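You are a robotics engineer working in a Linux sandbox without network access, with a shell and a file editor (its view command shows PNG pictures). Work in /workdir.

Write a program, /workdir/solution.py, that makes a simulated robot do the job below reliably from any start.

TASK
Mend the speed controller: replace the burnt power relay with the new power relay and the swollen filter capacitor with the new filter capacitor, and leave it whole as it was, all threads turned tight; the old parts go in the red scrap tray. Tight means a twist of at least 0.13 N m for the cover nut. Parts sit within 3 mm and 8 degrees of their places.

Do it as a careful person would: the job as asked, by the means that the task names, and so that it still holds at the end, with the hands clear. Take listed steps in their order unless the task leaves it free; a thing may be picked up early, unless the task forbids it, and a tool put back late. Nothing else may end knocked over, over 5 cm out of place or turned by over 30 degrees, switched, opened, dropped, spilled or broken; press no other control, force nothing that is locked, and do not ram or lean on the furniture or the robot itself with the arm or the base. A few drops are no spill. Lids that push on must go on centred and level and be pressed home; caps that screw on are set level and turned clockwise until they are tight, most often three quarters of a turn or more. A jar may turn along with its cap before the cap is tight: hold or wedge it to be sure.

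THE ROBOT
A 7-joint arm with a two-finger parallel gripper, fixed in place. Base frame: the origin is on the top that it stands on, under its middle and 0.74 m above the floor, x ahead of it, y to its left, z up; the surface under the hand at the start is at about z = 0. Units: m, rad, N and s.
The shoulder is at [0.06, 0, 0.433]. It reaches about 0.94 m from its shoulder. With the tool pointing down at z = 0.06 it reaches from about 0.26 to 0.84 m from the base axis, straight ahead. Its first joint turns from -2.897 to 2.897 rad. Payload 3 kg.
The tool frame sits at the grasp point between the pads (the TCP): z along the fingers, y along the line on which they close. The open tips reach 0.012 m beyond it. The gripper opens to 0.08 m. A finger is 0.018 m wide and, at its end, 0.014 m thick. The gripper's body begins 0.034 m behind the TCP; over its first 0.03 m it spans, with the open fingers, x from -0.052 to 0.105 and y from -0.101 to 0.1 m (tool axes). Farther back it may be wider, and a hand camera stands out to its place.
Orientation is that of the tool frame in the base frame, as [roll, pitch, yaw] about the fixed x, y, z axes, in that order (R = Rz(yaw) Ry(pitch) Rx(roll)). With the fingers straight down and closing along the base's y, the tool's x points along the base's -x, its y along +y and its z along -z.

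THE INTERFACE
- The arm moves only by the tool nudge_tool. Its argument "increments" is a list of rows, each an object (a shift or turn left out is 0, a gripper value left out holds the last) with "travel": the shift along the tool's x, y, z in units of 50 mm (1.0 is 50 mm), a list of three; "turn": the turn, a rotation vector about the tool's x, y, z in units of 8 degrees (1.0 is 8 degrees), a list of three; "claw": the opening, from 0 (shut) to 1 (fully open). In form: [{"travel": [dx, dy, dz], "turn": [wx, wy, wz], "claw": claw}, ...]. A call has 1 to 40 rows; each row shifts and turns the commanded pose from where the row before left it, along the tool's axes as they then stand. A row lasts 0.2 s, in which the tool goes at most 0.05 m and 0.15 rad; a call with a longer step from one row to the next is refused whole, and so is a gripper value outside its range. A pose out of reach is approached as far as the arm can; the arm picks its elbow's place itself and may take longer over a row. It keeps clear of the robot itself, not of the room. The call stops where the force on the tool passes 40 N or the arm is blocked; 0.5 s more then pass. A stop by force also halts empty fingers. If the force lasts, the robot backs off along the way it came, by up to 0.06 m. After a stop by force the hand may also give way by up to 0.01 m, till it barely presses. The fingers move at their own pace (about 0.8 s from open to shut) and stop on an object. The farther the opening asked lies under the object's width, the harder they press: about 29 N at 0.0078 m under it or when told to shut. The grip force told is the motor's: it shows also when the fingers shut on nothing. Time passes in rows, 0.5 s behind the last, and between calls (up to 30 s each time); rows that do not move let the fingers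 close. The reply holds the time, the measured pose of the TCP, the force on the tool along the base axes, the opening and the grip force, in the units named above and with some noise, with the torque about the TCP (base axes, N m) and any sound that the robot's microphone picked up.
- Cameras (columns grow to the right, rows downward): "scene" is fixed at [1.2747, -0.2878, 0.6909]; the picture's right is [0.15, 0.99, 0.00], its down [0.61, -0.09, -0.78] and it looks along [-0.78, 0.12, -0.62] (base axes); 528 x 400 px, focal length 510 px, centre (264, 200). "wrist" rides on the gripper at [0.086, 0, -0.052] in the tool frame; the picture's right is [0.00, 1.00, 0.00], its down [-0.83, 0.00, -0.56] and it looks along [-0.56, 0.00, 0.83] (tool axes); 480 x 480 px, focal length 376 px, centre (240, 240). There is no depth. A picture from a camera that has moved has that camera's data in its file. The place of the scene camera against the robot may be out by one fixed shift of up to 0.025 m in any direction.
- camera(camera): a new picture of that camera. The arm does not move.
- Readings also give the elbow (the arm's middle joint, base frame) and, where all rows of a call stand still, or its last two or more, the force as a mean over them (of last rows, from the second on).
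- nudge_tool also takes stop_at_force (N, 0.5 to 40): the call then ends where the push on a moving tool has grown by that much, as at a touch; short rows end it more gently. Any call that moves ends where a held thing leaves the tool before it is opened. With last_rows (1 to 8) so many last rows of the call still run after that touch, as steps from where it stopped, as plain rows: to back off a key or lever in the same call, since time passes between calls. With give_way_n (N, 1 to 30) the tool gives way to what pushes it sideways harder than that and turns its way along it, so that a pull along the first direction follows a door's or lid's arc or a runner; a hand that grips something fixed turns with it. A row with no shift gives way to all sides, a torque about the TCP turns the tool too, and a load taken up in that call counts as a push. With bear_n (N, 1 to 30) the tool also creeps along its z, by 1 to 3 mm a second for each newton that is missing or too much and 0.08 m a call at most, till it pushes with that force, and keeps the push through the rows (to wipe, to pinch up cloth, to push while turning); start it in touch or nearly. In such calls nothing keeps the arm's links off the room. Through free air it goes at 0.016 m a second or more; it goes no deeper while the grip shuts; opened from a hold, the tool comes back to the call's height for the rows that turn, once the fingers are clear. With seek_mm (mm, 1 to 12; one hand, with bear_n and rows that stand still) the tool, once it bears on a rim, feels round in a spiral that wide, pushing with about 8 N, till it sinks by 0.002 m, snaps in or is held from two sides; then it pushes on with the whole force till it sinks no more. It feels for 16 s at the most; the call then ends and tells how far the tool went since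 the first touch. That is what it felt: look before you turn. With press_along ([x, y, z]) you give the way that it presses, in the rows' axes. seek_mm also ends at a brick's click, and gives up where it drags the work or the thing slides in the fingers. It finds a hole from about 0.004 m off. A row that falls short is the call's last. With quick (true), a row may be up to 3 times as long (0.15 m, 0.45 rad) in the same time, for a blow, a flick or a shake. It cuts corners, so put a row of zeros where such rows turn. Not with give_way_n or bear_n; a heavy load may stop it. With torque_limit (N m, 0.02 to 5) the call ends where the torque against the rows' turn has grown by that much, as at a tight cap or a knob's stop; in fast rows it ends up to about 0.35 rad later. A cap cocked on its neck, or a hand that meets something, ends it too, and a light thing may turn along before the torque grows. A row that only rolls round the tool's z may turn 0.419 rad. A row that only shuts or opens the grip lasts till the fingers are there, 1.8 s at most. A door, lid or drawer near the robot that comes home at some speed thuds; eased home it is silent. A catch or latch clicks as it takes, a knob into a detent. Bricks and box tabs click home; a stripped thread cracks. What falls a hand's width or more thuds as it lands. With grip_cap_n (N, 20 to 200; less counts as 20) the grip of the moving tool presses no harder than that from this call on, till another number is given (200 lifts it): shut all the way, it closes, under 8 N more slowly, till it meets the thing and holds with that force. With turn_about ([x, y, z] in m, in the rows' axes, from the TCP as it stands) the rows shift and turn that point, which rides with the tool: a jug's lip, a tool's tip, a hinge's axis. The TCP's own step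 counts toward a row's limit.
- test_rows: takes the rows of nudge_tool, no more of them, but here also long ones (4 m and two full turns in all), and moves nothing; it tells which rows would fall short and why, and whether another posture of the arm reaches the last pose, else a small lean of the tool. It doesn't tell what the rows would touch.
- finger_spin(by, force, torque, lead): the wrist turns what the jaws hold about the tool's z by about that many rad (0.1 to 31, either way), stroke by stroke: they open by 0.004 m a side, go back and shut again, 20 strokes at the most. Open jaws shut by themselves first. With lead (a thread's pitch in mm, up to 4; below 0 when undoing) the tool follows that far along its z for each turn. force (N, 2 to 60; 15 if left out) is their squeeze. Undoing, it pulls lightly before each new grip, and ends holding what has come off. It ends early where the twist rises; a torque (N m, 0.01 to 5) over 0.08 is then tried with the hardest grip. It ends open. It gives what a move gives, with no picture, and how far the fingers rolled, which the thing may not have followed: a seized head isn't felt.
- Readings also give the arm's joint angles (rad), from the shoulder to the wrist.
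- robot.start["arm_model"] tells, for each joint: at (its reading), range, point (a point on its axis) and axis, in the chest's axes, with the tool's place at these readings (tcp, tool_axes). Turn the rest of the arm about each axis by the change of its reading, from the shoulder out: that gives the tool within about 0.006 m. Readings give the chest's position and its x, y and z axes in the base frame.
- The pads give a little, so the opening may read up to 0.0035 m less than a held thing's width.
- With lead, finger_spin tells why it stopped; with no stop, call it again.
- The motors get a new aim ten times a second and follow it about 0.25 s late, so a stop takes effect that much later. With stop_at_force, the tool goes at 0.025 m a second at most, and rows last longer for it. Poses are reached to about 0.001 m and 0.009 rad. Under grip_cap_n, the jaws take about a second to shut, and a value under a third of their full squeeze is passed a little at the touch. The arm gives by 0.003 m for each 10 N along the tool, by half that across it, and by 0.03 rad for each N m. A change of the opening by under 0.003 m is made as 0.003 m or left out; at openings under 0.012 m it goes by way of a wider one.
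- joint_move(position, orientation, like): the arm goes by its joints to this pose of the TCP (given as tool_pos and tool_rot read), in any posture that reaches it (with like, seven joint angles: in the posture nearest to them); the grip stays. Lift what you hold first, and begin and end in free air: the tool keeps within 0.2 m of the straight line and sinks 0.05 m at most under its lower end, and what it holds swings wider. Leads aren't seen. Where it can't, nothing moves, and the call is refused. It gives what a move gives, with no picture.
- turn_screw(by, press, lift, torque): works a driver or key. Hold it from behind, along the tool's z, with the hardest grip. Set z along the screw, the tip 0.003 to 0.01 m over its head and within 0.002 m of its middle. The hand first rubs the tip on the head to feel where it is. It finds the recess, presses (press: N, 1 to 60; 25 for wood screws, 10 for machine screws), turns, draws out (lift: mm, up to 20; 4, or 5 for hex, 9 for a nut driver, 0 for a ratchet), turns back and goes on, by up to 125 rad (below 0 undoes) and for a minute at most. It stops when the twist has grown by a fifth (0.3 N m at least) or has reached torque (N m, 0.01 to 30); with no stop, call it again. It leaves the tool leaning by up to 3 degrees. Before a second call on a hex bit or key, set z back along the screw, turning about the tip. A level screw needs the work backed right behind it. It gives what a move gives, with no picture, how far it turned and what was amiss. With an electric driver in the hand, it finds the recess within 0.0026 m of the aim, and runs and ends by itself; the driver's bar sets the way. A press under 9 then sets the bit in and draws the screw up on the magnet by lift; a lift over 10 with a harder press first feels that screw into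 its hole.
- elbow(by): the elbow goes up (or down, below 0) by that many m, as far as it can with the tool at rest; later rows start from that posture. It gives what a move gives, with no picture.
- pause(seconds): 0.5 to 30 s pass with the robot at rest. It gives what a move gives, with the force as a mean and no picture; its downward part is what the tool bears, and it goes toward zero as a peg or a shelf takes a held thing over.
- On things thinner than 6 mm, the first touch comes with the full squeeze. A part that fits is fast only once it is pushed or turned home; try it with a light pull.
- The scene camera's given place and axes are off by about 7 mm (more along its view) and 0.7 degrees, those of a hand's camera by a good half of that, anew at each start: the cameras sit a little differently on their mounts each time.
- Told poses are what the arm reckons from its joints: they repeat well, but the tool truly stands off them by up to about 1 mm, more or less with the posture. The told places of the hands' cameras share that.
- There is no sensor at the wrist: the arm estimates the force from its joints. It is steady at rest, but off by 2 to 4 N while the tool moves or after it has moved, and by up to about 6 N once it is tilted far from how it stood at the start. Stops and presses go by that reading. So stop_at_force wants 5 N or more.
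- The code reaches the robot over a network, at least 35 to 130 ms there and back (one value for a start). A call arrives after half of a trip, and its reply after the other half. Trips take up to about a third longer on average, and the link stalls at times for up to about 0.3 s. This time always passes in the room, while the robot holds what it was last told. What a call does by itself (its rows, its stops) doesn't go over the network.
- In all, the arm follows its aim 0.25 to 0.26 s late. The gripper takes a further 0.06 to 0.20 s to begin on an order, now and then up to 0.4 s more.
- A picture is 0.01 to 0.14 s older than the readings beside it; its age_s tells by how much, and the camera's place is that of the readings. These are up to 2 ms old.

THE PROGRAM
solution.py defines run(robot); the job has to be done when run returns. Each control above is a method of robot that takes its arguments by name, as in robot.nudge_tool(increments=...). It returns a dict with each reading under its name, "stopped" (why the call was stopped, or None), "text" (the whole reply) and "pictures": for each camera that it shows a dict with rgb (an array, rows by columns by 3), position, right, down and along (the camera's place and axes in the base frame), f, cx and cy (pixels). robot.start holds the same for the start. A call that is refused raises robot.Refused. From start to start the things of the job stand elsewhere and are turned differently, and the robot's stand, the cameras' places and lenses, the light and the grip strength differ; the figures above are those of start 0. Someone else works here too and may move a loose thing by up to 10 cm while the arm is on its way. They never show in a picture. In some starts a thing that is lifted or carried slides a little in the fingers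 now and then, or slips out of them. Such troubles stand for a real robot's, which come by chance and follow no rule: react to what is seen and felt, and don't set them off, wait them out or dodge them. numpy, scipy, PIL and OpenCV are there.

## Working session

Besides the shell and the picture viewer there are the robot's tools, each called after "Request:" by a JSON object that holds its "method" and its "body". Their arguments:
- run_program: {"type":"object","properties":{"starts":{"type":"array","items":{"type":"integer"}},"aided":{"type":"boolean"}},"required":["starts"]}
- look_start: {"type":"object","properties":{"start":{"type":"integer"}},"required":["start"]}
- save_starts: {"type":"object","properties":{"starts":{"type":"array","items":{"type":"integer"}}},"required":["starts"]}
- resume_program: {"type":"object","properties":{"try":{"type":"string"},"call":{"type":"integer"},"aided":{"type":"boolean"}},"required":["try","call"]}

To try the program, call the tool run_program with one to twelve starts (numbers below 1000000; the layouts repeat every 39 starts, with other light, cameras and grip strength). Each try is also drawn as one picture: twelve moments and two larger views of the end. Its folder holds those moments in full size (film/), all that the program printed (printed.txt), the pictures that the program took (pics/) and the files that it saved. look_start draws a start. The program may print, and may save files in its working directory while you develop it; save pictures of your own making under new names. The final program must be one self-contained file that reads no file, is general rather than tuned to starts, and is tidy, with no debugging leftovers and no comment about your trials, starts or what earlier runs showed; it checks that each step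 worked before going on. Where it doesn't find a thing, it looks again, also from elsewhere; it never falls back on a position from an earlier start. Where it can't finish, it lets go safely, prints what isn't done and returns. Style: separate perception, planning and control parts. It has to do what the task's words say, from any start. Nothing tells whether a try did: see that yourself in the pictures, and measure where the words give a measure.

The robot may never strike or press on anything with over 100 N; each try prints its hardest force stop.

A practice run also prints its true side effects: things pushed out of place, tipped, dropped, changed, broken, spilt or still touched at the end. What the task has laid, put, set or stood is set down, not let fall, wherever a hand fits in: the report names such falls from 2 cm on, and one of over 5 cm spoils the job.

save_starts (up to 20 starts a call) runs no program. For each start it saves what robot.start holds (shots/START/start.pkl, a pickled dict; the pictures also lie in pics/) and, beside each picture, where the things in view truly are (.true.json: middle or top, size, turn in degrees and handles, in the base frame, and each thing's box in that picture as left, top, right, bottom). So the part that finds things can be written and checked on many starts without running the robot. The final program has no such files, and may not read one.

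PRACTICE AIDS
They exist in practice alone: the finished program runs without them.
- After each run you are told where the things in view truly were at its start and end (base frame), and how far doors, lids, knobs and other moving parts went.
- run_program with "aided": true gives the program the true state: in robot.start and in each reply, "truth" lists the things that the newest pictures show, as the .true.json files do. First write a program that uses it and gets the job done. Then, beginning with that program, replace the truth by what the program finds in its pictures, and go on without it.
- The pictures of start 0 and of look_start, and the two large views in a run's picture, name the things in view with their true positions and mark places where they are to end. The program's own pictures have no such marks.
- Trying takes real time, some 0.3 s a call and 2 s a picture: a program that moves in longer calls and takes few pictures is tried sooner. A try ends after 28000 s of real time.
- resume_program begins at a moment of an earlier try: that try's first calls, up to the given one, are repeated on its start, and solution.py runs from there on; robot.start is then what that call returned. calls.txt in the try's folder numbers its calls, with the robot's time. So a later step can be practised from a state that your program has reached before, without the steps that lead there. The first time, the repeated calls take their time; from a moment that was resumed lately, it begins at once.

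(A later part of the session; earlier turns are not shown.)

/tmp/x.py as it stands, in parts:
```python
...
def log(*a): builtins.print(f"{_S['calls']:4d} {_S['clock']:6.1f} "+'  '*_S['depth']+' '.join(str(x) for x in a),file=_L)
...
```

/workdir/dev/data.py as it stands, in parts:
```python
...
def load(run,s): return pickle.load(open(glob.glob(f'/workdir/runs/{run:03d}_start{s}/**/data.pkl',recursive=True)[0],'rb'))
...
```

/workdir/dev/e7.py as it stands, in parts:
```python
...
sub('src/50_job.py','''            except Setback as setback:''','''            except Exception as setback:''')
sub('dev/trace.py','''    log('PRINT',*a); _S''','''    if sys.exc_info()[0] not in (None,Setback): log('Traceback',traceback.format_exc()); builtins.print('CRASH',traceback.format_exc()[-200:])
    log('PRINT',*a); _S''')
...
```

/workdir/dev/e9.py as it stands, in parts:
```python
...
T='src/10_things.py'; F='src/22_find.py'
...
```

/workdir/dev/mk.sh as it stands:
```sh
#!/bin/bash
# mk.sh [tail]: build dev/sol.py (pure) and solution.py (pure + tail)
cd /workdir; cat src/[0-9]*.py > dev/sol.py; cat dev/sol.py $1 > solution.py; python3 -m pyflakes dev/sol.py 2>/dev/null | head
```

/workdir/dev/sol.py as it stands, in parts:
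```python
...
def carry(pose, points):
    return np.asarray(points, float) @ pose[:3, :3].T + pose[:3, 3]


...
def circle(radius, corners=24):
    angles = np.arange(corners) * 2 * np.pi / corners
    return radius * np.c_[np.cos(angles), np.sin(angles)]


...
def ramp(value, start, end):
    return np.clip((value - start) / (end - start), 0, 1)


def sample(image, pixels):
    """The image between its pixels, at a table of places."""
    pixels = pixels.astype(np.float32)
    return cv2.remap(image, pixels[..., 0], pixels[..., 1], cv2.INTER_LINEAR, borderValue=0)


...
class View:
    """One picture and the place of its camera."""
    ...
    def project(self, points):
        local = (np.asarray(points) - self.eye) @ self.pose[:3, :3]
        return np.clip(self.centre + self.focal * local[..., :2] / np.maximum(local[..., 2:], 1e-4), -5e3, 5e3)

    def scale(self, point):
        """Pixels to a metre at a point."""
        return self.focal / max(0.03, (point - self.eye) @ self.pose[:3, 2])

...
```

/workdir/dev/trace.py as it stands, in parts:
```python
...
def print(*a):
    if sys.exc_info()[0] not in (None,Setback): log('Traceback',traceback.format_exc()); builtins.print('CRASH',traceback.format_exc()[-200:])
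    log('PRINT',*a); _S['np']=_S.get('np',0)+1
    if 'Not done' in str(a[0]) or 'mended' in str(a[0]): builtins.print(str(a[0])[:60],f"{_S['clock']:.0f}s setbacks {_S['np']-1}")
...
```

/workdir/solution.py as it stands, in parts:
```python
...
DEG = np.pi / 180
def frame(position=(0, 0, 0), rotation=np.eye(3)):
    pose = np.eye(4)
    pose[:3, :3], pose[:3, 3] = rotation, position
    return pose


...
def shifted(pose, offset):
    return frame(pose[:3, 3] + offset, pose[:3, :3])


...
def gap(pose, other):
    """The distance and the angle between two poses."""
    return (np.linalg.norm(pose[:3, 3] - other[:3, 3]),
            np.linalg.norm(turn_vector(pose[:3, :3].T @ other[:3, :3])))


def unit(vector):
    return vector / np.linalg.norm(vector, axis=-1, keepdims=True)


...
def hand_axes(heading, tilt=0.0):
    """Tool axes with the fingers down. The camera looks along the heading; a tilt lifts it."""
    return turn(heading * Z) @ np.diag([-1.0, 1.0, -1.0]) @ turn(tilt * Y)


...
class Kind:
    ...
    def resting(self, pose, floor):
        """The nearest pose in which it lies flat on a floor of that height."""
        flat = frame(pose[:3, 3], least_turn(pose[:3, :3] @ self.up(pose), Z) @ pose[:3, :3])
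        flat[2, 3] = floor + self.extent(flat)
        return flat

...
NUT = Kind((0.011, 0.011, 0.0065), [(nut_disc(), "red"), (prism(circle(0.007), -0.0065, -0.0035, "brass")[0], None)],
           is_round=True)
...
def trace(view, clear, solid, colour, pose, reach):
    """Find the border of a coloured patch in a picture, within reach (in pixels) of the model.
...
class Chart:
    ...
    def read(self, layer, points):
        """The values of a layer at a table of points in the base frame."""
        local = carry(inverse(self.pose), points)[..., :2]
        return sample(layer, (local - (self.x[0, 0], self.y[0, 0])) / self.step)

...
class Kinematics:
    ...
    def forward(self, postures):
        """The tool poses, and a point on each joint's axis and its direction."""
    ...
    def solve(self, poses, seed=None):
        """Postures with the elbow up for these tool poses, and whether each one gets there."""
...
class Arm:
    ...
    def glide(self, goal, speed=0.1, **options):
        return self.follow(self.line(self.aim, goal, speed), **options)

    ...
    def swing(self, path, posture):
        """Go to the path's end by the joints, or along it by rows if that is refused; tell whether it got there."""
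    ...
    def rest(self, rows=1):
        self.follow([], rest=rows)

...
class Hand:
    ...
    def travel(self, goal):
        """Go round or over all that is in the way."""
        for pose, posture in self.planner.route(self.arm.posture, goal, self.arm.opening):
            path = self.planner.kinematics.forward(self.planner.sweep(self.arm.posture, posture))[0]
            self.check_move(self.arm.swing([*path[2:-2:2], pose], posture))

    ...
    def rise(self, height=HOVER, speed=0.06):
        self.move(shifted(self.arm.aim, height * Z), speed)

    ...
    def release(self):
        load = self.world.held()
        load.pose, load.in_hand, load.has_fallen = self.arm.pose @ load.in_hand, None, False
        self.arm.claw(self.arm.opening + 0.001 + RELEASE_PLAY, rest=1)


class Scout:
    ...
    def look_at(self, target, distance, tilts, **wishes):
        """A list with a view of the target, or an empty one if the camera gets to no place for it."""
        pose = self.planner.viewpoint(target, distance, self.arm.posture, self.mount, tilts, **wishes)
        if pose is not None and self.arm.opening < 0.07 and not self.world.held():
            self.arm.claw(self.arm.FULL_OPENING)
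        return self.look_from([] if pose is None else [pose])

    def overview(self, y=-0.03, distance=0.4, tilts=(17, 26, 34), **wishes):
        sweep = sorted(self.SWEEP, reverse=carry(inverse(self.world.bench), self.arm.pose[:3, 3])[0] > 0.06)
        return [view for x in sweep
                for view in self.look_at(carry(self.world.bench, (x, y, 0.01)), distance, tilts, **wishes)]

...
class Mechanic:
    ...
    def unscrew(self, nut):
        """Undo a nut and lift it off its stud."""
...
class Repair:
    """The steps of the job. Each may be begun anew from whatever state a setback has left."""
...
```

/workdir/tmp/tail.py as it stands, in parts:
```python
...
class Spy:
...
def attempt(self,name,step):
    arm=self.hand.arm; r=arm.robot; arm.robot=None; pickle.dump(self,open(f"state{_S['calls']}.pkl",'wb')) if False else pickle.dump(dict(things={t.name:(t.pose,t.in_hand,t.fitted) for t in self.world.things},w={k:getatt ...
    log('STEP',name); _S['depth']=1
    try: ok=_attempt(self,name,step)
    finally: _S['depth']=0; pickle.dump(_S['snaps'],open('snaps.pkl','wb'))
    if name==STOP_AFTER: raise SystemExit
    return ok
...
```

```bash
cd /workdir && cat > dev/t50.py <<'EOF'
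import sys,pickle,glob,os,json; sys.path.insert(0,'/workdir/dev')
from sol import *
from PIL import Image
np.set_printoptions(precision=3,suppress=True,linewidth=200)
def load_run(d):
    snaps=pickle.load(open(d+'/snaps.pkl','rb')); fs=sorted(glob.glob(d+'/pics/*_wrist.png'),key=lambda p:int(os.path.basename(p).split('_')[0]))[1:]
    return snaps,fs
def view_of(s,f):
    pic=json.load(open(f[:-4]+'.json')); pic['rgb']=np.asarray(Image.open(f).convert('RGB')); return View(pic,s['cast'],s['corr'])
if __name__=='__main__':
  for d in sorted(glob.glob('runs/03[47]_start*')):
    snaps,fs=load_run(d); N=[];T=[]
    if len(snaps)!=len(fs): print(d,len(snaps),len(fs)); continue
    for s,f in list(zip(snaps,fs))[9:60]:
        if 'overview' not in s['by'] or s['world']['first nut'][2] or s['world']['scrap tray'][0] is None or s['world']['first nut'][0] is None: continue
        v=view_of(s,f); n=v.project(carry(s['world']['first nut'][0],np.c_[circle(0.007,12),np.full(12,0.0065)])); t=v.project(carry(s['world']['scrap tray'][0],np.c_[circle(0.012,12),np.full(12,-0.007)]))
        if min(n.min(),t.min())<5 or max(n.max(),t.max())>330: continue
        N.append(np.median(sample(v.rgb,n[None])[0],0)); T.append(np.median(sample(v.rgb,t[None])[0],0))
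    if N:
        n,t=np.median(N,0),np.median(T,0); print(d[5:],len(N),'nut',n.round(2),(n/n[0])[1:],'tray',t.round(2),(t/t[0])[1:],'lnB/G',np.log(n[2]/n[1]).round(3),np.log(t[2]/t[1]).round(3))
EOF
python3 dev/t50.py
```

```text
034_start100 6 nut [222.5   85.25  83.08] [0.383 0.373] tray [205.02  95.88  86.5 ] [0.468 0.422] lnB/G -0.026 -0.103
034_start101 3 nut [184.46  66.49  66.96] [0.36  0.363] tray [151.4   62.59  55.44] [0.413 0.366] lnB/G 0.007 -0.121
034_start90 5 nut [169.83  63.02  61.12] [0.371 0.36 ] tray [142.93  62.19  52.79] [0.435 0.369] lnB/G -0.031 -0.164
034_start91 4 nut [194.09  69.53  67.17] [0.358 0.346] tray [178.34  83.99  75.26] [0.471 0.422] lnB/G -0.035 -0.11
034_start94 4 nut [181.45  71.77  70.62] [0.396 0.389] tray [138.18  56.82  46.78] [0.411 0.339] lnB/G -0.016 -0.194
034_start95 4 nut [222.5   83.69  82.11] [0.376 0.369] tray [198.77  90.96  81.05] [0.458 0.408] lnB/G -0.019 -0.115
034_start96 6 nut [240.98  99.89  98.55] [0.414 0.409] tray [215.63  97.95  88.4 ] [0.454 0.41 ] lnB/G -0.013 -0.103
034_start97 5 nut [179.66  61.19  60.15] [0.341 0.335] tray [168.84  70.12  61.87] [0.415 0.366] lnB/G -0.017 -0.125
034_start98 5 nut [220.54  84.85  83.11] [0.385 0.377] tray [158.14  67.58  56.64] [0.427 0.358] lnB/G -0.021 -0.177
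034_start99 6 nut [213.65  80.88  78.04] [0.379 0.365] tray [195.7   92.18  83.39] [0.471 0.426] lnB/G -0.036 -0.1
037_start102 4 nut [197.84  79.93  79.17] [0.404 0.4  ] tray [188.95  82.9   73.51] [0.439 0.389] lnB/G -0.01 -0.12
037_start103 4 nut [179.9   63.51  62.23] [0.353 0.346] tray [143.86  59.22  50.7 ] [0.412 0.352] lnB/G -0.02 -0.155
037_start104 5 nut [207.58  84.45  84.11] [0.407 0.405] tray [179.59  77.03  68.43] [0.429 0.381] lnB/G -0.004 -0.118
037_start105 1 nut [205.95  81.24  79.64] [0.394 0.387] tray [138.84  49.05  42.18] [0.353 0.304] lnB/G -0.02 -0.151
037_start106 5 nut [207.    79.72  79.16] [0.385 0.382] tray [189.69  85.8   77.31] [0.452 0.408] lnB/G -0.007 -0.104
037_start107 5 nut [216.81  76.26  75.23] [0.352 0.347] tray [193.68  92.11  82.96] [0.476 0.428] lnB/G -0.014 -0.105
037_start108 4 nut [224.73  93.48  91.16] [0.416 0.406] tray [210.87  97.76  86.53] [0.464 0.41 ] lnB/G -0.025 -0.122
037_start109 7 nut [188.76  81.87  79.99] [0.434 0.424] tray [196.32  86.51  77.34] [0.441 0.394] lnB/G -0.023 -0.112
037_start110 3 nut [212.02  78.28  76.43] [0.369 0.36 ] tray [143.8   63.94  56.36] [0.445 0.392] lnB/G -0.024 -0.126
037_start111 5 nut [196.49  75.39  73.59] [0.384 0.375] tray [149.    56.18  48.81] [0.377 0.328] lnB/G -0.024 -0.141
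037_start112 1 nut [232.77  96.46  95.49] [0.414 0.41 ] tray [175.04  72.93  63.83] [0.417 0.365] lnB/G -0.01 -0.133
037_start113 4 nut [194.49  77.66  75.61] [0.399 0.389] tray [174.67  75.59  66.46] [0.433 0.38 ] lnB/G -0.027 -0.129
```

```bash
cd /workdir && cat tmp/tail.py > tmp/exp_a.py && cat >> tmp/exp_a.py <<'EOF'

def run(robot):
    spy=Spy(robot); _S['start']=spy.start; rep=_S['rep']=Repair(spy); w=rep.world; m=rep.mechanic; arm=rep.hand.arm; pl=rep.hand.planner
    g=np.random.default_rng(int(spy.start['pictures']['wrist']['rgb'].sum()))
    try:
        rep.attempt("find the controller",rep.scout.find_bench)
        nut=w.nuts[0]; m.unscrew(nut)
        spot=carry(w.tray.pose,(g.uniform(-0.04,0.04),g.uniform(-0.025,0.025),g.uniform(0.04,0.07)))
        axes=hand_axes(np.arctan2(spot[1],spot[0])+np.pi*0,0)
        for t in (g.choice([0,0,45,55]),0):
            try: rep.hand.travel(frame(spot+0.02*Z*(t>0),hand_axes(np.arctan2(spot[1],spot[0]),-t*DEG))); break
            except Setback as e: log('no',e)
        rep.hand.release(); arm.rest(3); rep.hand.rise()
        nut.pose=NUT.resting(frame(spot),0.012); nut.pose[2,3]=0.0185
        true=None
        for side in (dict(), dict(y=0.03,distance=0.3,tilts=(0,17),along=w.bench[:3,1])):
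            rep.scout.overview(**side)
            for s in _S['snaps'][-3:]:
                for t in s['truth']:
                    if t['name']=='cover nut' and t['centre'][2]<0.06: true=t
        log('TRUE',true); builtins.print(true)
        p=np.array(true['centre']); views=rep.scout.look_at(p,0.19,(17,34))
        for sign in (1,-1): views+=rep.scout.look_at(p,0.19,(-15,0),unlike=[unit(p-v.eye) for v in views],along=sign*w.bench[:3,0])
        pickle.dump(_S['snaps'],open('snaps.pkl','wb'))
        # far reach in free air, beside the leaflet
        k=pl.kinematics; k.low[3]=0.475; far=carry(w.bench,(0,-0.2,0)); bearing=np.arctan2(far[1],far[0]-0.06)
        def at(q4,z):
            q=np.array([[bearing,a,0,q4,0,0.1,0] for a in np.arange(1,1.72,0.005)]); P=k.forward(q)[0]; i=np.argmin(abs(P[:,2,3]-z)); return P[i],q[i]
        pose,q=at(0.8,0.2); rep.hand.travel(shifted(pose,0.02*Z))
        for q4 in (0.72,0.66,0.6,0.55,0.5):
            pose,q=at(q4,0.14); up=shifted(pose,0.06*Z); qu=k.solve([up],q)[0][0]
            ok=arm.swing([up],qu); ok2=arm.glide(pose,0.025,rest=2,stop_at_force=6)
            log('FAR',q4,ok,ok2,'q',arm.posture.round(2).tolist(),'off',(arm.pose-pose)[:3,3]*1000,f'{gap(arm.pose,pose)[1]:.3f}','F',_S['last']['wrist_force'])
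            arm.glide(up,0.03)
    except Exception: log(traceback.format_exc()); builtins.print('CRASH',traceback.format_exc()[-300:])
    pickle.dump(_S['snaps'],open('snaps.pkl','wb'))
EOF
dev/mk.sh tmp/exp_a.py; python3 -c "import ast;ast.parse(open('/workdir/solution.py').read())"
```

```text
(no output)
```

Request:
{"method": "run_program", "body": {"starts": [120,121,122,123,124,125], "aided": true}}

```text
start 120: the program crashed; ended at 0 s after 0 calls; force stops 0; side effects: none; picture: runs/040_start120/film.png
truly, at the start (base frame, m): vented cover middle [0.371, 0.562, 0.055], turned -135.0 degrees; cover nut middle [0.416, 0.607, 0.083], turned -135.0 degrees; cover nut middle [0.326, 0.517, 0.083], turned -135.0 degrees; new power relay middle [0.291, 0.605, 0.018], turned 40.0 degrees; new filter capacitor middle [0.153, 0.494, 0.019], turned -54.0 degrees; red scrap tray top [0.262, 0.403, 0.012], turned 45.0 degrees; scrap tray middle [0.262, 0.403, 0.019], turned -135.0 degrees; speed controller base middle [0.371, 0.562, 0.045], turned -135.0 degrees
truly, at the end (base frame, m): vented cover middle [0.371, 0.562, 0.055], turned -135.0 degrees; cover nut middle [0.416, 0.607, 0.083], turned -135.0 degrees; cover nut middle [0.326, 0.517, 0.083], turned -135.0 degrees; new power relay middle [0.291, 0.605, 0.018], turned 40.0 degrees; new filter capacitor middle [0.153, 0.494, 0.019], turned -54.0 degrees; red scrap tray top [0.262, 0.403, 0.012], turned 45.0 degrees; scrap tray middle [0.262, 0.403, 0.019], turned -135.0 degrees; speed controller base middle [0.371, 0.562, 0.045], turned -135.0 degrees
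Traceback (most recent call last):
  File "solution.py", line 2476, in <module>
    post(Mechanic,'mean_twist',lambda s,r,*a:f"{r:.3f}")
    ~~~~^^^^^^^^^^^^^^^^^^^^^^^^^^^^^^^^^^^^^^^^^^^^^^^^
  File "solution.py", line 2455, in post
    f=getattr(cls,name)
AttributeError: type object 'Mechanic' has no attribute 'mean_twist'

start 121: the program crashed; ended at 0 s after 0 calls; force stops 0; side effects: none; picture: runs/040_start121/film.png
truly, at the start (base frame, m): vented cover middle [0.583, 0.35, 0.055], turned -135.0 degrees; cover nut middle [0.629, 0.395, 0.083], turned -135.0 degrees; cover nut middle [0.538, 0.305, 0.083], turned -135.0 degrees; new power relay middle [0.575, 0.466, 0.018], turned 8.0 degrees; new filter capacitor middle [0.373, 0.293, 0.019], turned -51.0 degrees; red scrap tray top [0.474, 0.191, 0.012], turned 45.0 degrees; speed controller base middle [0.583, 0.35, 0.045], turned -135.0 degrees; repair jig middle [0.576, 0.357, 0.006], turned -135.0 degrees; speed controller leaflet middle [0.759, 0.184, 0.133], turned -135.0 degrees; scrap tray middle [0.474, 0.191, 0.019], turned -135.0 degrees
truly, at the end (base frame, m): vented cover middle [0.583, 0.35, 0.055], turned -135.0 degrees; cover nut middle [0.629, 0.395, 0.083], turned -135.0 degrees; cover nut middle [0.538, 0.305, 0.083], turned -135.0 degrees; new power relay middle [0.575, 0.466, 0.018], turned 8.0 degrees; new filter capacitor middle [0.373, 0.293, 0.019], turned -51.0 degrees; red scrap tray top [0.474, 0.191, 0.012], turned 45.0 degrees; speed controller base middle [0.583, 0.35, 0.045], turned -135.0 degrees; repair jig middle [0.576, 0.357, 0.006], turned -135.0 degrees; speed controller leaflet middle [0.759, 0.184, 0.133], turned -135.0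 degrees; scrap tray middle [0.474, 0.191, 0.019], turned -135.0 degrees
Traceback (most recent call last):
  File "solution.py", line 2476, in <module>
    post(Mechanic,'mean_twist',lambda s,r,*a:f"{r:.3f}")
    ~~~~^^^^^^^^^^^^^^^^^^^^^^^^^^^^^^^^^^^^^^^^^^^^^^^^
  File "solution.py", line 2455, in post
    f=getattr(cls,name)
AttributeError: type object 'Mechanic' has no attribute 'mean_twist'

start 122: the program crashed; ended at 0 s after 0 calls; force stops 0; side effects: none; picture: runs/040_start122/film.png
truly, at the start (base frame, m): vented cover middle [0.71, 0.085, 0.055], turned 180.0 degrees; cover nut middle [0.774, 0.085, 0.083], turned -180.0 degrees; cover nut middle [0.646, 0.085, 0.083], turned -180.0 degrees; new power relay middle [0.778, 0.184, 0.018], turned 75.0 degrees; new filter capacitor middle [0.48, 0.178, 0.019], turned -96.0 degrees; red scrap tray top [0.475, 0.082, 0.012], turned -100.0 degrees; scrap tray middle [0.475, 0.082, 0.019], turned 80.0 degrees; speed controller base middle [0.71, 0.085, 0.045], turned 180.0 degrees; repair jig middle [0.71, 0.095, 0.006], turned 180.0 degrees; speed controller leaflet middle [0.686, -0.2, 0.133], turned 173.0 degrees; yellow bench cloth middle [0.345, -0.188, 0.024], its own corners [[0.373, -0.252, 0.002], [0.285, -0.257, 0.021], [0.271, -0.129, 0.014], [0.456, -0.253, 0.001]], 17% lying open
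truly, at the end (base frame, m): vented cover middle [0.71, 0.085, 0.055], turned 180.0 degrees; cover nut middle [0.774, 0.085, 0.083], turned -180.0 degrees; cover nut middle [0.646, 0.085, 0.083], turned -180.0 degrees; new power relay middle [0.778, 0.184, 0.018], turned 75.0 degrees; new filter capacitor middle [0.48, 0.178, 0.019], turned -96.0 degrees; red scrap tray top [0.475, 0.082, 0.012], turned -100.0 degrees; scrap tray middle [0.475, 0.082, 0.019], turned 80.0 degrees; speed controller base middle [0.71, 0.085, 0.045], turned 180.0 degrees; repair jig middle [0.71, 0.095, 0.006], turned 180.0 degrees; speed controller leaflet middle [0.686, -0.2, 0.133], turned 173.0 degrees; yellow bench cloth middle [0.345, -0.188, 0.024], its own corners [[0.373, -0.252, 0.002], [0.285, -0.257, 0.021], [0.271, -0.129, 0.014], [0.456, -0.253, 0.001]], 17% lying open
Traceback (most recent call last):
  File "solution.py", line 2476, in <module>
    post(Mechanic,'mean_twist',lambda s,r,*a:f"{r:.3f}")
    ~~~~^^^^^^^^^^^^^^^^^^^^^^^^^^^^^^^^^^^^^^^^^^^^^^^^
  File "solution.py", line 2455, in post
    f=getattr(cls,name)
AttributeError: type object 'Mechanic' has no attribute 'mean_twist'

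start 123: the program crashed; ended at 0 s after 0 calls; force stops 0; side effects: none; picture: runs/040_start123/film.png
truly, at the start (base frame, m): vented cover middle [0.668, -0.336, 0.055], turned 135.0 degrees; cover nut middle [0.714, -0.381, 0.083], turned 135.0 degrees; cover nut middle [0.623, -0.29, 0.083], turned 135.0 degrees; new power relay middle [0.636, -0.213, 0.018], turned 17.0 degrees; new filter capacitor middle [0.557, -0.15, 0.019], turned -150.0 degrees; red scrap tray top [0.509, -0.226, 0.012], turned -45.0 degrees; yellow bench cloth middle [0.217, -0.27, 0.024], its own corners [[0.191, -0.336, 0.002], [0.126, -0.277, 0.021], [0.207, -0.177, 0.014], [0.25, -0.395, 0.001]], 17% lying open; speed controller leaflet middle [0.473, -0.49, 0.133], turned 131.0 degrees
truly, at the end (base frame, m): vented cover middle [0.668, -0.336, 0.055], turned 135.0 degrees; cover nut middle [0.714, -0.381, 0.083], turned 135.0 degrees; cover nut middle [0.623, -0.29, 0.083], turned 135.0 degrees; new power relay middle [0.636, -0.213, 0.018], turned 17.0 degrees; new filter capacitor middle [0.557, -0.15, 0.019], turned -150.0 degrees; red scrap tray top [0.509, -0.226, 0.012], turned -45.0 degrees; yellow bench cloth middle [0.217, -0.27, 0.024], its own corners [[0.191, -0.336, 0.002], [0.126, -0.277, 0.021], [0.207, -0.177, 0.014], [0.25, -0.395, 0.001]], 17% lying open; speed controller leaflet middle [0.473, -0.49, 0.133], turned 131.0 degrees
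Traceback (most recent call last):
  File "solution.py", line 2476, in <module>
    post(Mechanic,'mean_twist',lambda s,r,*a:f"{r:.3f}")
    ~~~~^^^^^^^^^^^^^^^^^^^^^^^^^^^^^^^^^^^^^^^^^^^^^^^^
  File "solution.py", line 2455, in post
    f=getattr(cls,name)
AttributeError: type object 'Mechanic' has no attribute 'mean_twist'

start 124: the program crashed; ended at 0 s after 0 calls; force stops 0; side effects: none; picture: runs/040_start124/film.png
truly, at the start (base frame, m): vented cover middle [0.407, 0.598, 0.055], turned -135.0 degrees; cover nut middle [0.452, 0.643, 0.083], turned -135.0 degrees; cover nut middle [0.361, 0.552, 0.083], turned -135.0 degrees; new power relay middle [0.317, 0.691, 0.018], turned 1.0 degrees; new filter capacitor middle [0.206, 0.538, 0.019], turned -54.0 degrees; red scrap tray top [0.267, 0.457, 0.012], turned -138.0 degrees; speed controller leaflet middle [0.618, 0.43, 0.133], turned -137.0 degrees; scrap tray middle [0.267, 0.457, 0.019], turned 42.0 degrees; speed controller base middle [0.407, 0.598, 0.045], turned -135.0 degrees; yellow bench cloth middle [0.341, 0.146, 0.024], its own corners [[0.407, 0.121, 0.002], [0.348, 0.055, 0.021], [0.248, 0.136, 0.014], [0.466, 0.179, 0.001]], 17% lying open; repair jig middle [0.4, 0.605, 0.006], turned -135.0 degrees
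truly, at the end (base frame, m): vented cover middle [0.407, 0.598, 0.055], turned -135.0 degrees; cover nut middle [0.452, 0.643, 0.083], turned -135.0 degrees; cover nut middle [0.361, 0.552, 0.083], turned -135.0 degrees; new power relay middle [0.317, 0.691, 0.018], turned 1.0 degrees; new filter capacitor middle [0.206, 0.538, 0.019], turned -54.0 degrees; red scrap tray top [0.267, 0.457, 0.012], turned -138.0 degrees; speed controller leaflet middle [0.618, 0.43, 0.133], turned -137.0 degrees; scrap tray middle [0.267, 0.457, 0.019], turned 42.0 degrees; speed controller base middle [0.407, 0.598, 0.045], turned -135.0 degrees; yellow bench cloth middle [0.341, 0.146, 0.024], its own corners [[0.407, 0.121, 0.002], [0.348, 0.055, 0.021], [0.248, 0.136, 0.014], [0.466, 0.179, 0.001]], 17% lying open; repair jig middle [0.4, 0.605, 0.006], turned -135.0 degrees
Traceback (most recent call last):
  File "solution.py", line 2476, in <module>
    post(Mechanic,'mean_twist',lambda s,r,*a:f"{r:.3f}")
    ~~~~^^^^^^^^^^^^^^^^^^^^^^^^^^^^^^^^^^^^^^^^^^^^^^^^
  File "solution.py", line 2455, in post
    f=getattr(cls,name)
AttributeError: type object 'Mechanic' has no attribute 'mean_twist'

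start 125: the program crashed; ended at 0 s after 0 calls; force stops 0; side effects: none; picture: runs/040_start125/film.png
truly, at the start (base frame, m): vented cover middle [0.407, 0.668, 0.055], turned -135.0 degrees; cover nut middle [0.452, 0.713, 0.083], turned -135.0 degrees; cover nut middle [0.361, 0.623, 0.083], turned -135.0 degrees; new power relay middle [0.27, 0.643, 0.018], turned 145.0 degrees; new filter capacitor middle [0.146, 0.58, 0.019], turned -95.0 degrees; red scrap tray top [0.274, 0.513, 0.012], turned -142.0 degrees; yellow bench cloth middle [0.341, 0.217, 0.024], its own corners [[0.407, 0.191, 0.002], [0.348, 0.126, 0.021], [0.248, 0.207, 0.014], [0.466, 0.249, 0.001]], 17% lying open; speed controller leaflet middle [0.581, 0.474, 0.133], turned -137.0 degrees
truly, at the end (base frame, m): vented cover middle [0.407, 0.668, 0.055], turned -135.0 degrees; cover nut middle [0.452, 0.713, 0.083], turned -135.0 degrees; cover nut middle [0.361, 0.623, 0.083], turned -135.0 degrees; new power relay middle [0.27, 0.643, 0.018], turned 145.0 degrees; new filter capacitor middle [0.146, 0.58, 0.019], turned -95.0 degrees; red scrap tray top [0.274, 0.513, 0.012], turned -142.0 degrees; yellow bench cloth middle [0.341, 0.217, 0.024], its own corners [[0.407, 0.191, 0.002], [0.348, 0.126, 0.021], [0.248, 0.207, 0.014], [0.466, 0.249, 0.001]], 17% lying open; speed controller leaflet middle [0.581, 0.474, 0.133], turned -137.0 degrees
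Traceback (most recent call last):
  File "solution.py", line 2476, in <module>
    post(Mechanic,'mean_twist',lambda s,r,*a:f"{r:.3f}")
    ~~~~^^^^^^^^^^^^^^^^^^^^^^^^^^^^^^^^^^^^^^^^^^^^^^^^
  File "solution.py", line 2455, in post
    f=getattr(cls,name)
AttributeError: type object 'Mechanic' has no attribute 'mean_twist'
```

```bash
cd /workdir && python3 - <<'EOF'
s=open('tmp/exp_a.py').read(); i=s.rindex('\ndef run(robot):'); open('tmp/exp_a.py','w').write(open('dev/trace.py').read()+s[i:])
EOF
dev/mk.sh tmp/exp_a.py; cd tmp && python3 -c "import runpy; runpy.run_path('/workdir/solution.py'); print('ok')"
```

```text
ok
```

Request:
{"method": "run_program", "body": {"starts": [120,121,122,123,124], "aided": true}}

```text
start 120: the program ran to its end; ended at 160 s after 86 calls; force stops 0; side effects: none; picture: runs/041_start120/film.png
truly, at the start (base frame, m): vented cover middle [0.371, 0.562, 0.055], turned -135.0 degrees; cover nut middle [0.416, 0.607, 0.083], turned -135.0 degrees; cover nut middle [0.326, 0.517, 0.083], turned -135.0 degrees; new power relay middle [0.291, 0.605, 0.018], turned 40.0 degrees; new filter capacitor middle [0.153, 0.494, 0.019], turned -54.0 degrees; red scrap tray top [0.262, 0.403, 0.012], turned 45.0 degrees; scrap tray middle [0.262, 0.403, 0.019], turned -135.0 degrees; speed controller base middle [0.371, 0.562, 0.045], turned -135.0 degrees
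truly, at the end (base frame, m): vented cover middle [0.37, 0.562, 0.055], turned -135.0 degrees; cover nut middle [0.416, 0.607, 0.083], turned -135.0 degrees; cover nut middle [0.246, 0.399, 0.019], turned -127.0 degrees; new power relay middle [0.291, 0.605, 0.018], turned 40.0 degrees; new filter capacitor middle [0.155, 0.494, 0.019], turned 22.0 degrees; red scrap tray top [0.261, 0.403, 0.012], turned 45.0 degrees; scrap tray middle [0.261, 0.403, 0.019], turned -135.0 degrees; speed controller base middle [0.37, 0.562, 0.045], turned -135.0 degrees; repair jig middle [0.364, 0.569, 0.006], turned -135.0 degrees; yellow bench cloth middle [0.306, 0.111, 0.024], its own corners [[0.371, 0.085, 0.002], [0.313, 0.02, 0.021], [0.212, 0.101, 0.014], [0.43, 0.144, 0.001]], 17% lying open; speed controller leaflet middle [0.566, 0.368, 0.133], turned -124.0 degrees
CRASH ,**k); t=after(self,r,*a,**k)
  File "solution.py", line 1760, in release
    load.pose, load.in_hand, load.has_fallen = self.arm.pose @ load.in_hand, None, False
                                                               ^^^^^^^^^^^^
AttributeError: 'NoneType' object has no attribute 'in_hand'

start 121: the program ran to its end; ended at 229 s after 131 calls; force stops 0; side effects: none; picture: runs/041_start121/film.png
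truly, at the start (base frame, m): vented cover middle [0.583, 0.35, 0.055], turned -135.0 degrees; cover nut middle [0.629, 0.395, 0.083], turned -135.0 degrees; cover nut middle [0.538, 0.305, 0.083], turned -135.0 degrees; new power relay middle [0.575, 0.466, 0.018], turned 8.0 degrees; new filter capacitor middle [0.373, 0.293, 0.019], turned -51.0 degrees; red scrap tray top [0.474, 0.191, 0.012], turned 45.0 degrees; speed controller base middle [0.583, 0.35, 0.045], turned -135.0 degrees; repair jig middle [0.576, 0.357, 0.006], turned -135.0 degrees; speed controller leaflet middle [0.759, 0.184, 0.133], turned -135.0 degrees; scrap tray middle [0.474, 0.191, 0.019], turned -135.0 degrees
truly, at the end (base frame, m): vented cover middle [0.583, 0.35, 0.055], turned -135.0 degrees; cover nut middle [0.629, 0.395, 0.083], turned -135.0 degrees; cover nut middle [0.463, 0.156, 0.019], turned -143.0 degrees; new power relay middle [0.575, 0.466, 0.018], turned 8.0 degrees; new filter capacitor middle [0.373, 0.291, 0.019], turned -72.0 degrees; red scrap tray top [0.474, 0.191, 0.012], turned 45.0 degrees; speed controller base middle [0.583, 0.35, 0.045], turned -135.0 degrees; repair jig middle [0.576, 0.357, 0.006], turned -135.0 degrees
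{'name': 'cover nut', 'centre': [0.463, 0.156, 0.019], 'size': [0.022, 0.022, 0.013], 'yaw': -143.0, 'tilt': 0, 'foot_top_z': [0.012, 0.025]}

start 122: the program ran to its end; ended at 240 s after 131 calls; force stops 0; side effects: none; picture: runs/041_start122/film.png
truly, at the start (base frame, m): vented cover middle [0.71, 0.085, 0.055], turned 180.0 degrees; cover nut middle [0.774, 0.085, 0.083], turned -180.0 degrees; cover nut middle [0.646, 0.085, 0.083], turned -180.0 degrees; new power relay middle [0.778, 0.184, 0.018], turned 75.0 degrees; new filter capacitor middle [0.48, 0.178, 0.019], turned -96.0 degrees; red scrap tray top [0.475, 0.082, 0.012], turned -100.0 degrees; scrap tray middle [0.475, 0.082, 0.019], turned 80.0 degrees; speed controller base middle [0.71, 0.085, 0.045], turned 180.0 degrees; repair jig middle [0.71, 0.095, 0.006], turned 180.0 degrees; speed controller leaflet middle [0.686, -0.2, 0.133], turned 173.0 degrees; yellow bench cloth middle [0.345, -0.188, 0.024], its own corners [[0.373, -0.252, 0.002], [0.285, -0.257, 0.021], [0.271, -0.129, 0.014], [0.456, -0.253, 0.001]], 17% lying open
truly, at the end (base frame, m): vented cover middle [0.71, 0.085, 0.055], turned 180.0 degrees; cover nut middle [0.774, 0.085, 0.083], turned 180.0 degrees; cover nut middle [0.47, 0.052, 0.019], turned -171.0 degrees; new filter capacitor middle [0.478, 0.178, 0.019], turned 176.0 degrees; red scrap tray top [0.475, 0.082, 0.012], turned -100.0 degrees; repair jig middle [0.71, 0.095, 0.006], turned 180.0 degrees
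{'name': 'cover nut', 'centre': [0.47, 0.052, 0.019], 'size': [0.022, 0.022, 0.013], 'yaw': -171.0, 'tilt': 0, 'foot_top_z': [0.012, 0.025]}

start 123: the program ran to its end; ended at 232 s after 131 calls; force stops 0; side effects: none; picture: runs/041_start123/film.png
truly, at the start (base frame, m): vented cover middle [0.668, -0.336, 0.055], turned 135.0 degrees; cover nut middle [0.714, -0.381, 0.083], turned 135.0 degrees; cover nut middle [0.623, -0.29, 0.083], turned 135.0 degrees; new power relay middle [0.636, -0.213, 0.018], turned 17.0 degrees; new filter capacitor middle [0.557, -0.15, 0.019], turned -150.0 degrees; red scrap tray top [0.509, -0.226, 0.012], turned -45.0 degrees; yellow bench cloth middle [0.217, -0.27, 0.024], its own corners [[0.191, -0.336, 0.002], [0.126, -0.277, 0.021], [0.207, -0.177, 0.014], [0.25, -0.395, 0.001]], 17% lying open; speed controller leaflet middle [0.473, -0.49, 0.133], turned 131.0 degrees
truly, at the end (base frame, m): vented cover middle [0.668, -0.335, 0.055], turned 135.0 degrees; cover nut middle [0.535, -0.245, 0.019], turned 143.0 degrees; new power relay middle [0.636, -0.213, 0.018], turned 17.0 degrees; new filter capacitor middle [0.555, -0.152, 0.019], turned -121.0 degrees; red scrap tray top [0.509, -0.226, 0.012], turned -45.0 degrees; speed controller base middle [0.668, -0.335, 0.045], turned 135.0 degrees; repair jig middle [0.675, -0.328, 0.006], turned 135.0 degrees
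{'name': 'cover nut', 'centre': [0.535, -0.245, 0.019], 'size': [0.022, 0.022, 0.013], 'yaw': 143.0, 'tilt': 0, 'foot_top_z': [0.012, 0.025]}

start 124: the program ran to its end; ended at 244 s after 131 calls; force stops 0; side effects: none; picture: runs/041_start124/film.png
truly, at the start (base frame, m): vented cover middle [0.407, 0.598, 0.055], turned -135.0 degrees; cover nut middle [0.452, 0.643, 0.083], turned -135.0 degrees; cover nut middle [0.361, 0.552, 0.083], turned -135.0 degrees; new power relay middle [0.317, 0.691, 0.018], turned 1.0 degrees; new filter capacitor middle [0.206, 0.538, 0.019], turned -54.0 degrees; red scrap tray top [0.267, 0.457, 0.012], turned -138.0 degrees; speed controller leaflet middle [0.618, 0.43, 0.133], turned -137.0 degrees; scrap tray middle [0.267, 0.457, 0.019], turned 42.0 degrees; speed controller base middle [0.407, 0.598, 0.045], turned -135.0 degrees; yellow bench cloth middle [0.341, 0.146, 0.024], its own corners [[0.407, 0.121, 0.002], [0.348, 0.055, 0.021], [0.248, 0.136, 0.014], [0.466, 0.179, 0.001]], 17% lying open; repair jig middle [0.4, 0.605, 0.006], turned -135.0 degrees
truly, at the end (base frame, m): vented cover middle [0.407, 0.598, 0.055], turned -135.0 degrees; cover nut middle [0.28, 0.447, 0.019], turned -133.0 degrees; new filter capacitor middle [0.207, 0.536, 0.019], turned -66.0 degrees; red scrap tray top [0.267, 0.458, 0.012], turned -138.0 degrees; speed controller base middle [0.407, 0.598, 0.045], turned -135.0 degrees; repair jig middle [0.4, 0.605, 0.006], turned -135.0 degrees; scrap tray middle [0.267, 0.458, 0.019], turned 42.0 degrees
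{'name': 'cover nut', 'centre': [0.28, 0.447, 0.019], 'size': [0.022, 0.022, 0.013], 'yaw': -133.0, 'tilt': 0, 'foot_top_z': [0.012, 0.025]}
```

```bash
cd /workdir && grep -h "FAR\|! " runs/041_start12[1-4]/log.txt | cut -c1-190 | head -50; cat > dev/t51.py <<'EOF'
from t50 import *
rows=[]
for d in sorted(glob.glob('runs/041_start12[1-4]')):
    snaps,fs=load_run(d); T=[t for s in snaps[-9:] for t in s['truth'] if t['name']=='cover nut' and t['centre'][2]<0.06][-1]; p=np.array(T['centre']); a=[];b=[]
    for s,f in list(zip(snaps,fs))[-9:]:
        v=view_of(s,f); c=v.project(p); h=0.035*v.scale(p)
        if min(c)<20 or max(c)>440: continue
        M=np.float32([[80/h,0,80-c[0]*80/h],[0,80/h,80-c[1]*80/h]])
        sm=cv2.GaussianBlur(v.rgb,(0,0),1.2); r,g,bl=sm.transpose(2,0,1); w=(g-bl)/np.maximum(r-bl,1)
        a.append(cv2.warpAffine(np.uint8(np.clip(v.rgb,0,255))[...,::-1],M,(160,160))); b.append(cv2.warpAffine(cv2.applyColorMap(np.uint8(ramp(w,-0.05,0.2)*255),cv2.COLORMAP_JET),M,(160,160)))
    a=a[-7:]; b=b[-7:]
    for x in (a,b): rows.append(np.hstack(x+[x[0]*0]*(7-len(x))))
cv2.imwrite('tmp/m2.png',np.vstack(rows))
EOF
python3 dev/t51.py
```

```text
 118  198.7 FAR 0.72 True True q [0.91, 1.49, -0.01, 0.72, -0.0, 0.1, 0.01] off [0.1 0.3 0. ] 0.003 F [-4.9, 1.3, 1.8]
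 121  205.6 FAR 0.66 True True q [0.91, 1.52, -0.01, 0.66, -0.0, 0.1, 0.01] off [ 0.  -0.1 -0.3] 0.004 F [-4.0, 0.8, 0.3]
 124  212.7 FAR 0.6 True True q [0.91, 1.56, 0.0, 0.61, -0.01, 0.1, 0.01] off [0.1 0.  1.1] 0.005 F [-4.6, 3.2, 0.5]
 127  219.6 FAR 0.55 True True q [0.91, 1.57, -0.0, 0.6, -0.01, 0.08, 0.02] off [-0.6 -0.7  0.4] 0.002 F [-4.1, 0.7, -1.0]
 130  226.5 FAR 0.5 True True q [0.91, 1.64, -0.0, 0.48, -0.01, 0.11, 0.02] off [-0.3  0.  -0.4] 0.003 F [-4.0, 1.6, -0.3]
 118  208.6 FAR 0.72 True True q [0.42, 1.49, -0.0, 0.71, 0.01, 0.1, -0.01] off [ 0.2 -0.3  0. ] 0.002 F [1.1, -3.4, 1.3]
 121  215.7 FAR 0.66 True True q [0.42, 1.52, -0.0, 0.67, 0.01, 0.1, -0.0] off [-0.5 -0.4 -0.1] 0.001 F [0.4, -3.5, 1.2]
 124  222.8 FAR 0.6 True True q [0.42, 1.57, -0.01, 0.59, 0.01, 0.1, -0.0] off [-0.2  0.2  0.5] 0.002 F [0.0, -4.5, 1.8]
 127  229.8 FAR 0.55 True True q [0.41, 1.6, 0.0, 0.56, 0.0, 0.1, -0.01] off [-0.  -0.3  0.3] 0.004 F [2.2, -3.0, 1.4]
 130  236.9 FAR 0.5 True True q [0.41, 1.65, -0.0, 0.47, 0.01, 0.12, -0.01] off [-0.3 -0.3 -0.5] 0.003 F [1.1, -3.7, 0.3]
 118  200.9 FAR 0.72 True True q [-0.25, 1.49, -0.01, 0.71, 0.02, 0.1, -0.01] off [ 0.1  0.4 -0.4] 0.003 F [-2.9, 1.0, -0.8]
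 121  207.9 FAR 0.66 True True q [-0.24, 1.52, -0.02, 0.66, 0.02, 0.1, -0.0] off [-0.   0.4 -0.1] 0.004 F [0.3, -0.1, -0.4]
 124  214.9 FAR 0.6 True True q [-0.25, 1.56, -0.01, 0.61, 0.02, 0.1, -0.01] off [0.  0.2 1. ] 0.003 F [-2.0, 2.2, -1.0]
 127  221.9 FAR 0.55 True True q [-0.25, 1.58, -0.01, 0.59, 0.02, 0.09, -0.01] off [-0.4  0.3  0.5] 0.004 F [-1.0, 0.8, -2.6]
 130  228.8 FAR 0.5 True True q [-0.25, 1.63, -0.01, 0.5, 0.02, 0.1, -0.0] off [ 0.1  0.6 -0.5] 0.003 F [-0.4, 0.1, -0.7]
 118  213.0 FAR 0.72 True True q [1.31, 1.49, -0.01, 0.72, 0.04, 0.1, -0.03] off [0.1 0.  0.1] 0.003 F [0.1, 2.0, -0.3]
 121  220.1 FAR 0.66 True True q [1.31, 1.53, -0.02, 0.65, 0.04, 0.1, -0.02] off [ 0.2 -0.  -0.2] 0.003 F [0.3, 2.9, -0.2]
 124  227.2 FAR 0.6 True True q [1.3, 1.57, -0.01, 0.59, 0.03, 0.11, -0.01] off [-0.   0.1  0.5] 0.004 F [-0.3, 1.6, -0.2]
 127  234.3 FAR 0.55 True True q [1.3, 1.59, -0.01, 0.57, 0.02, 0.09, -0.01] off [ 0.4 -0.6  0.2] 0.002 F [-1.2, 1.7, -0.5]
 130  241.4 FAR 0.5 True True q [1.3, 1.65, -0.0, 0.46, 0.01, 0.12, 0.0] off [-0.2 -0.2 -0.4] 0.006 F [-0.4, -0.2, -1.1]
```

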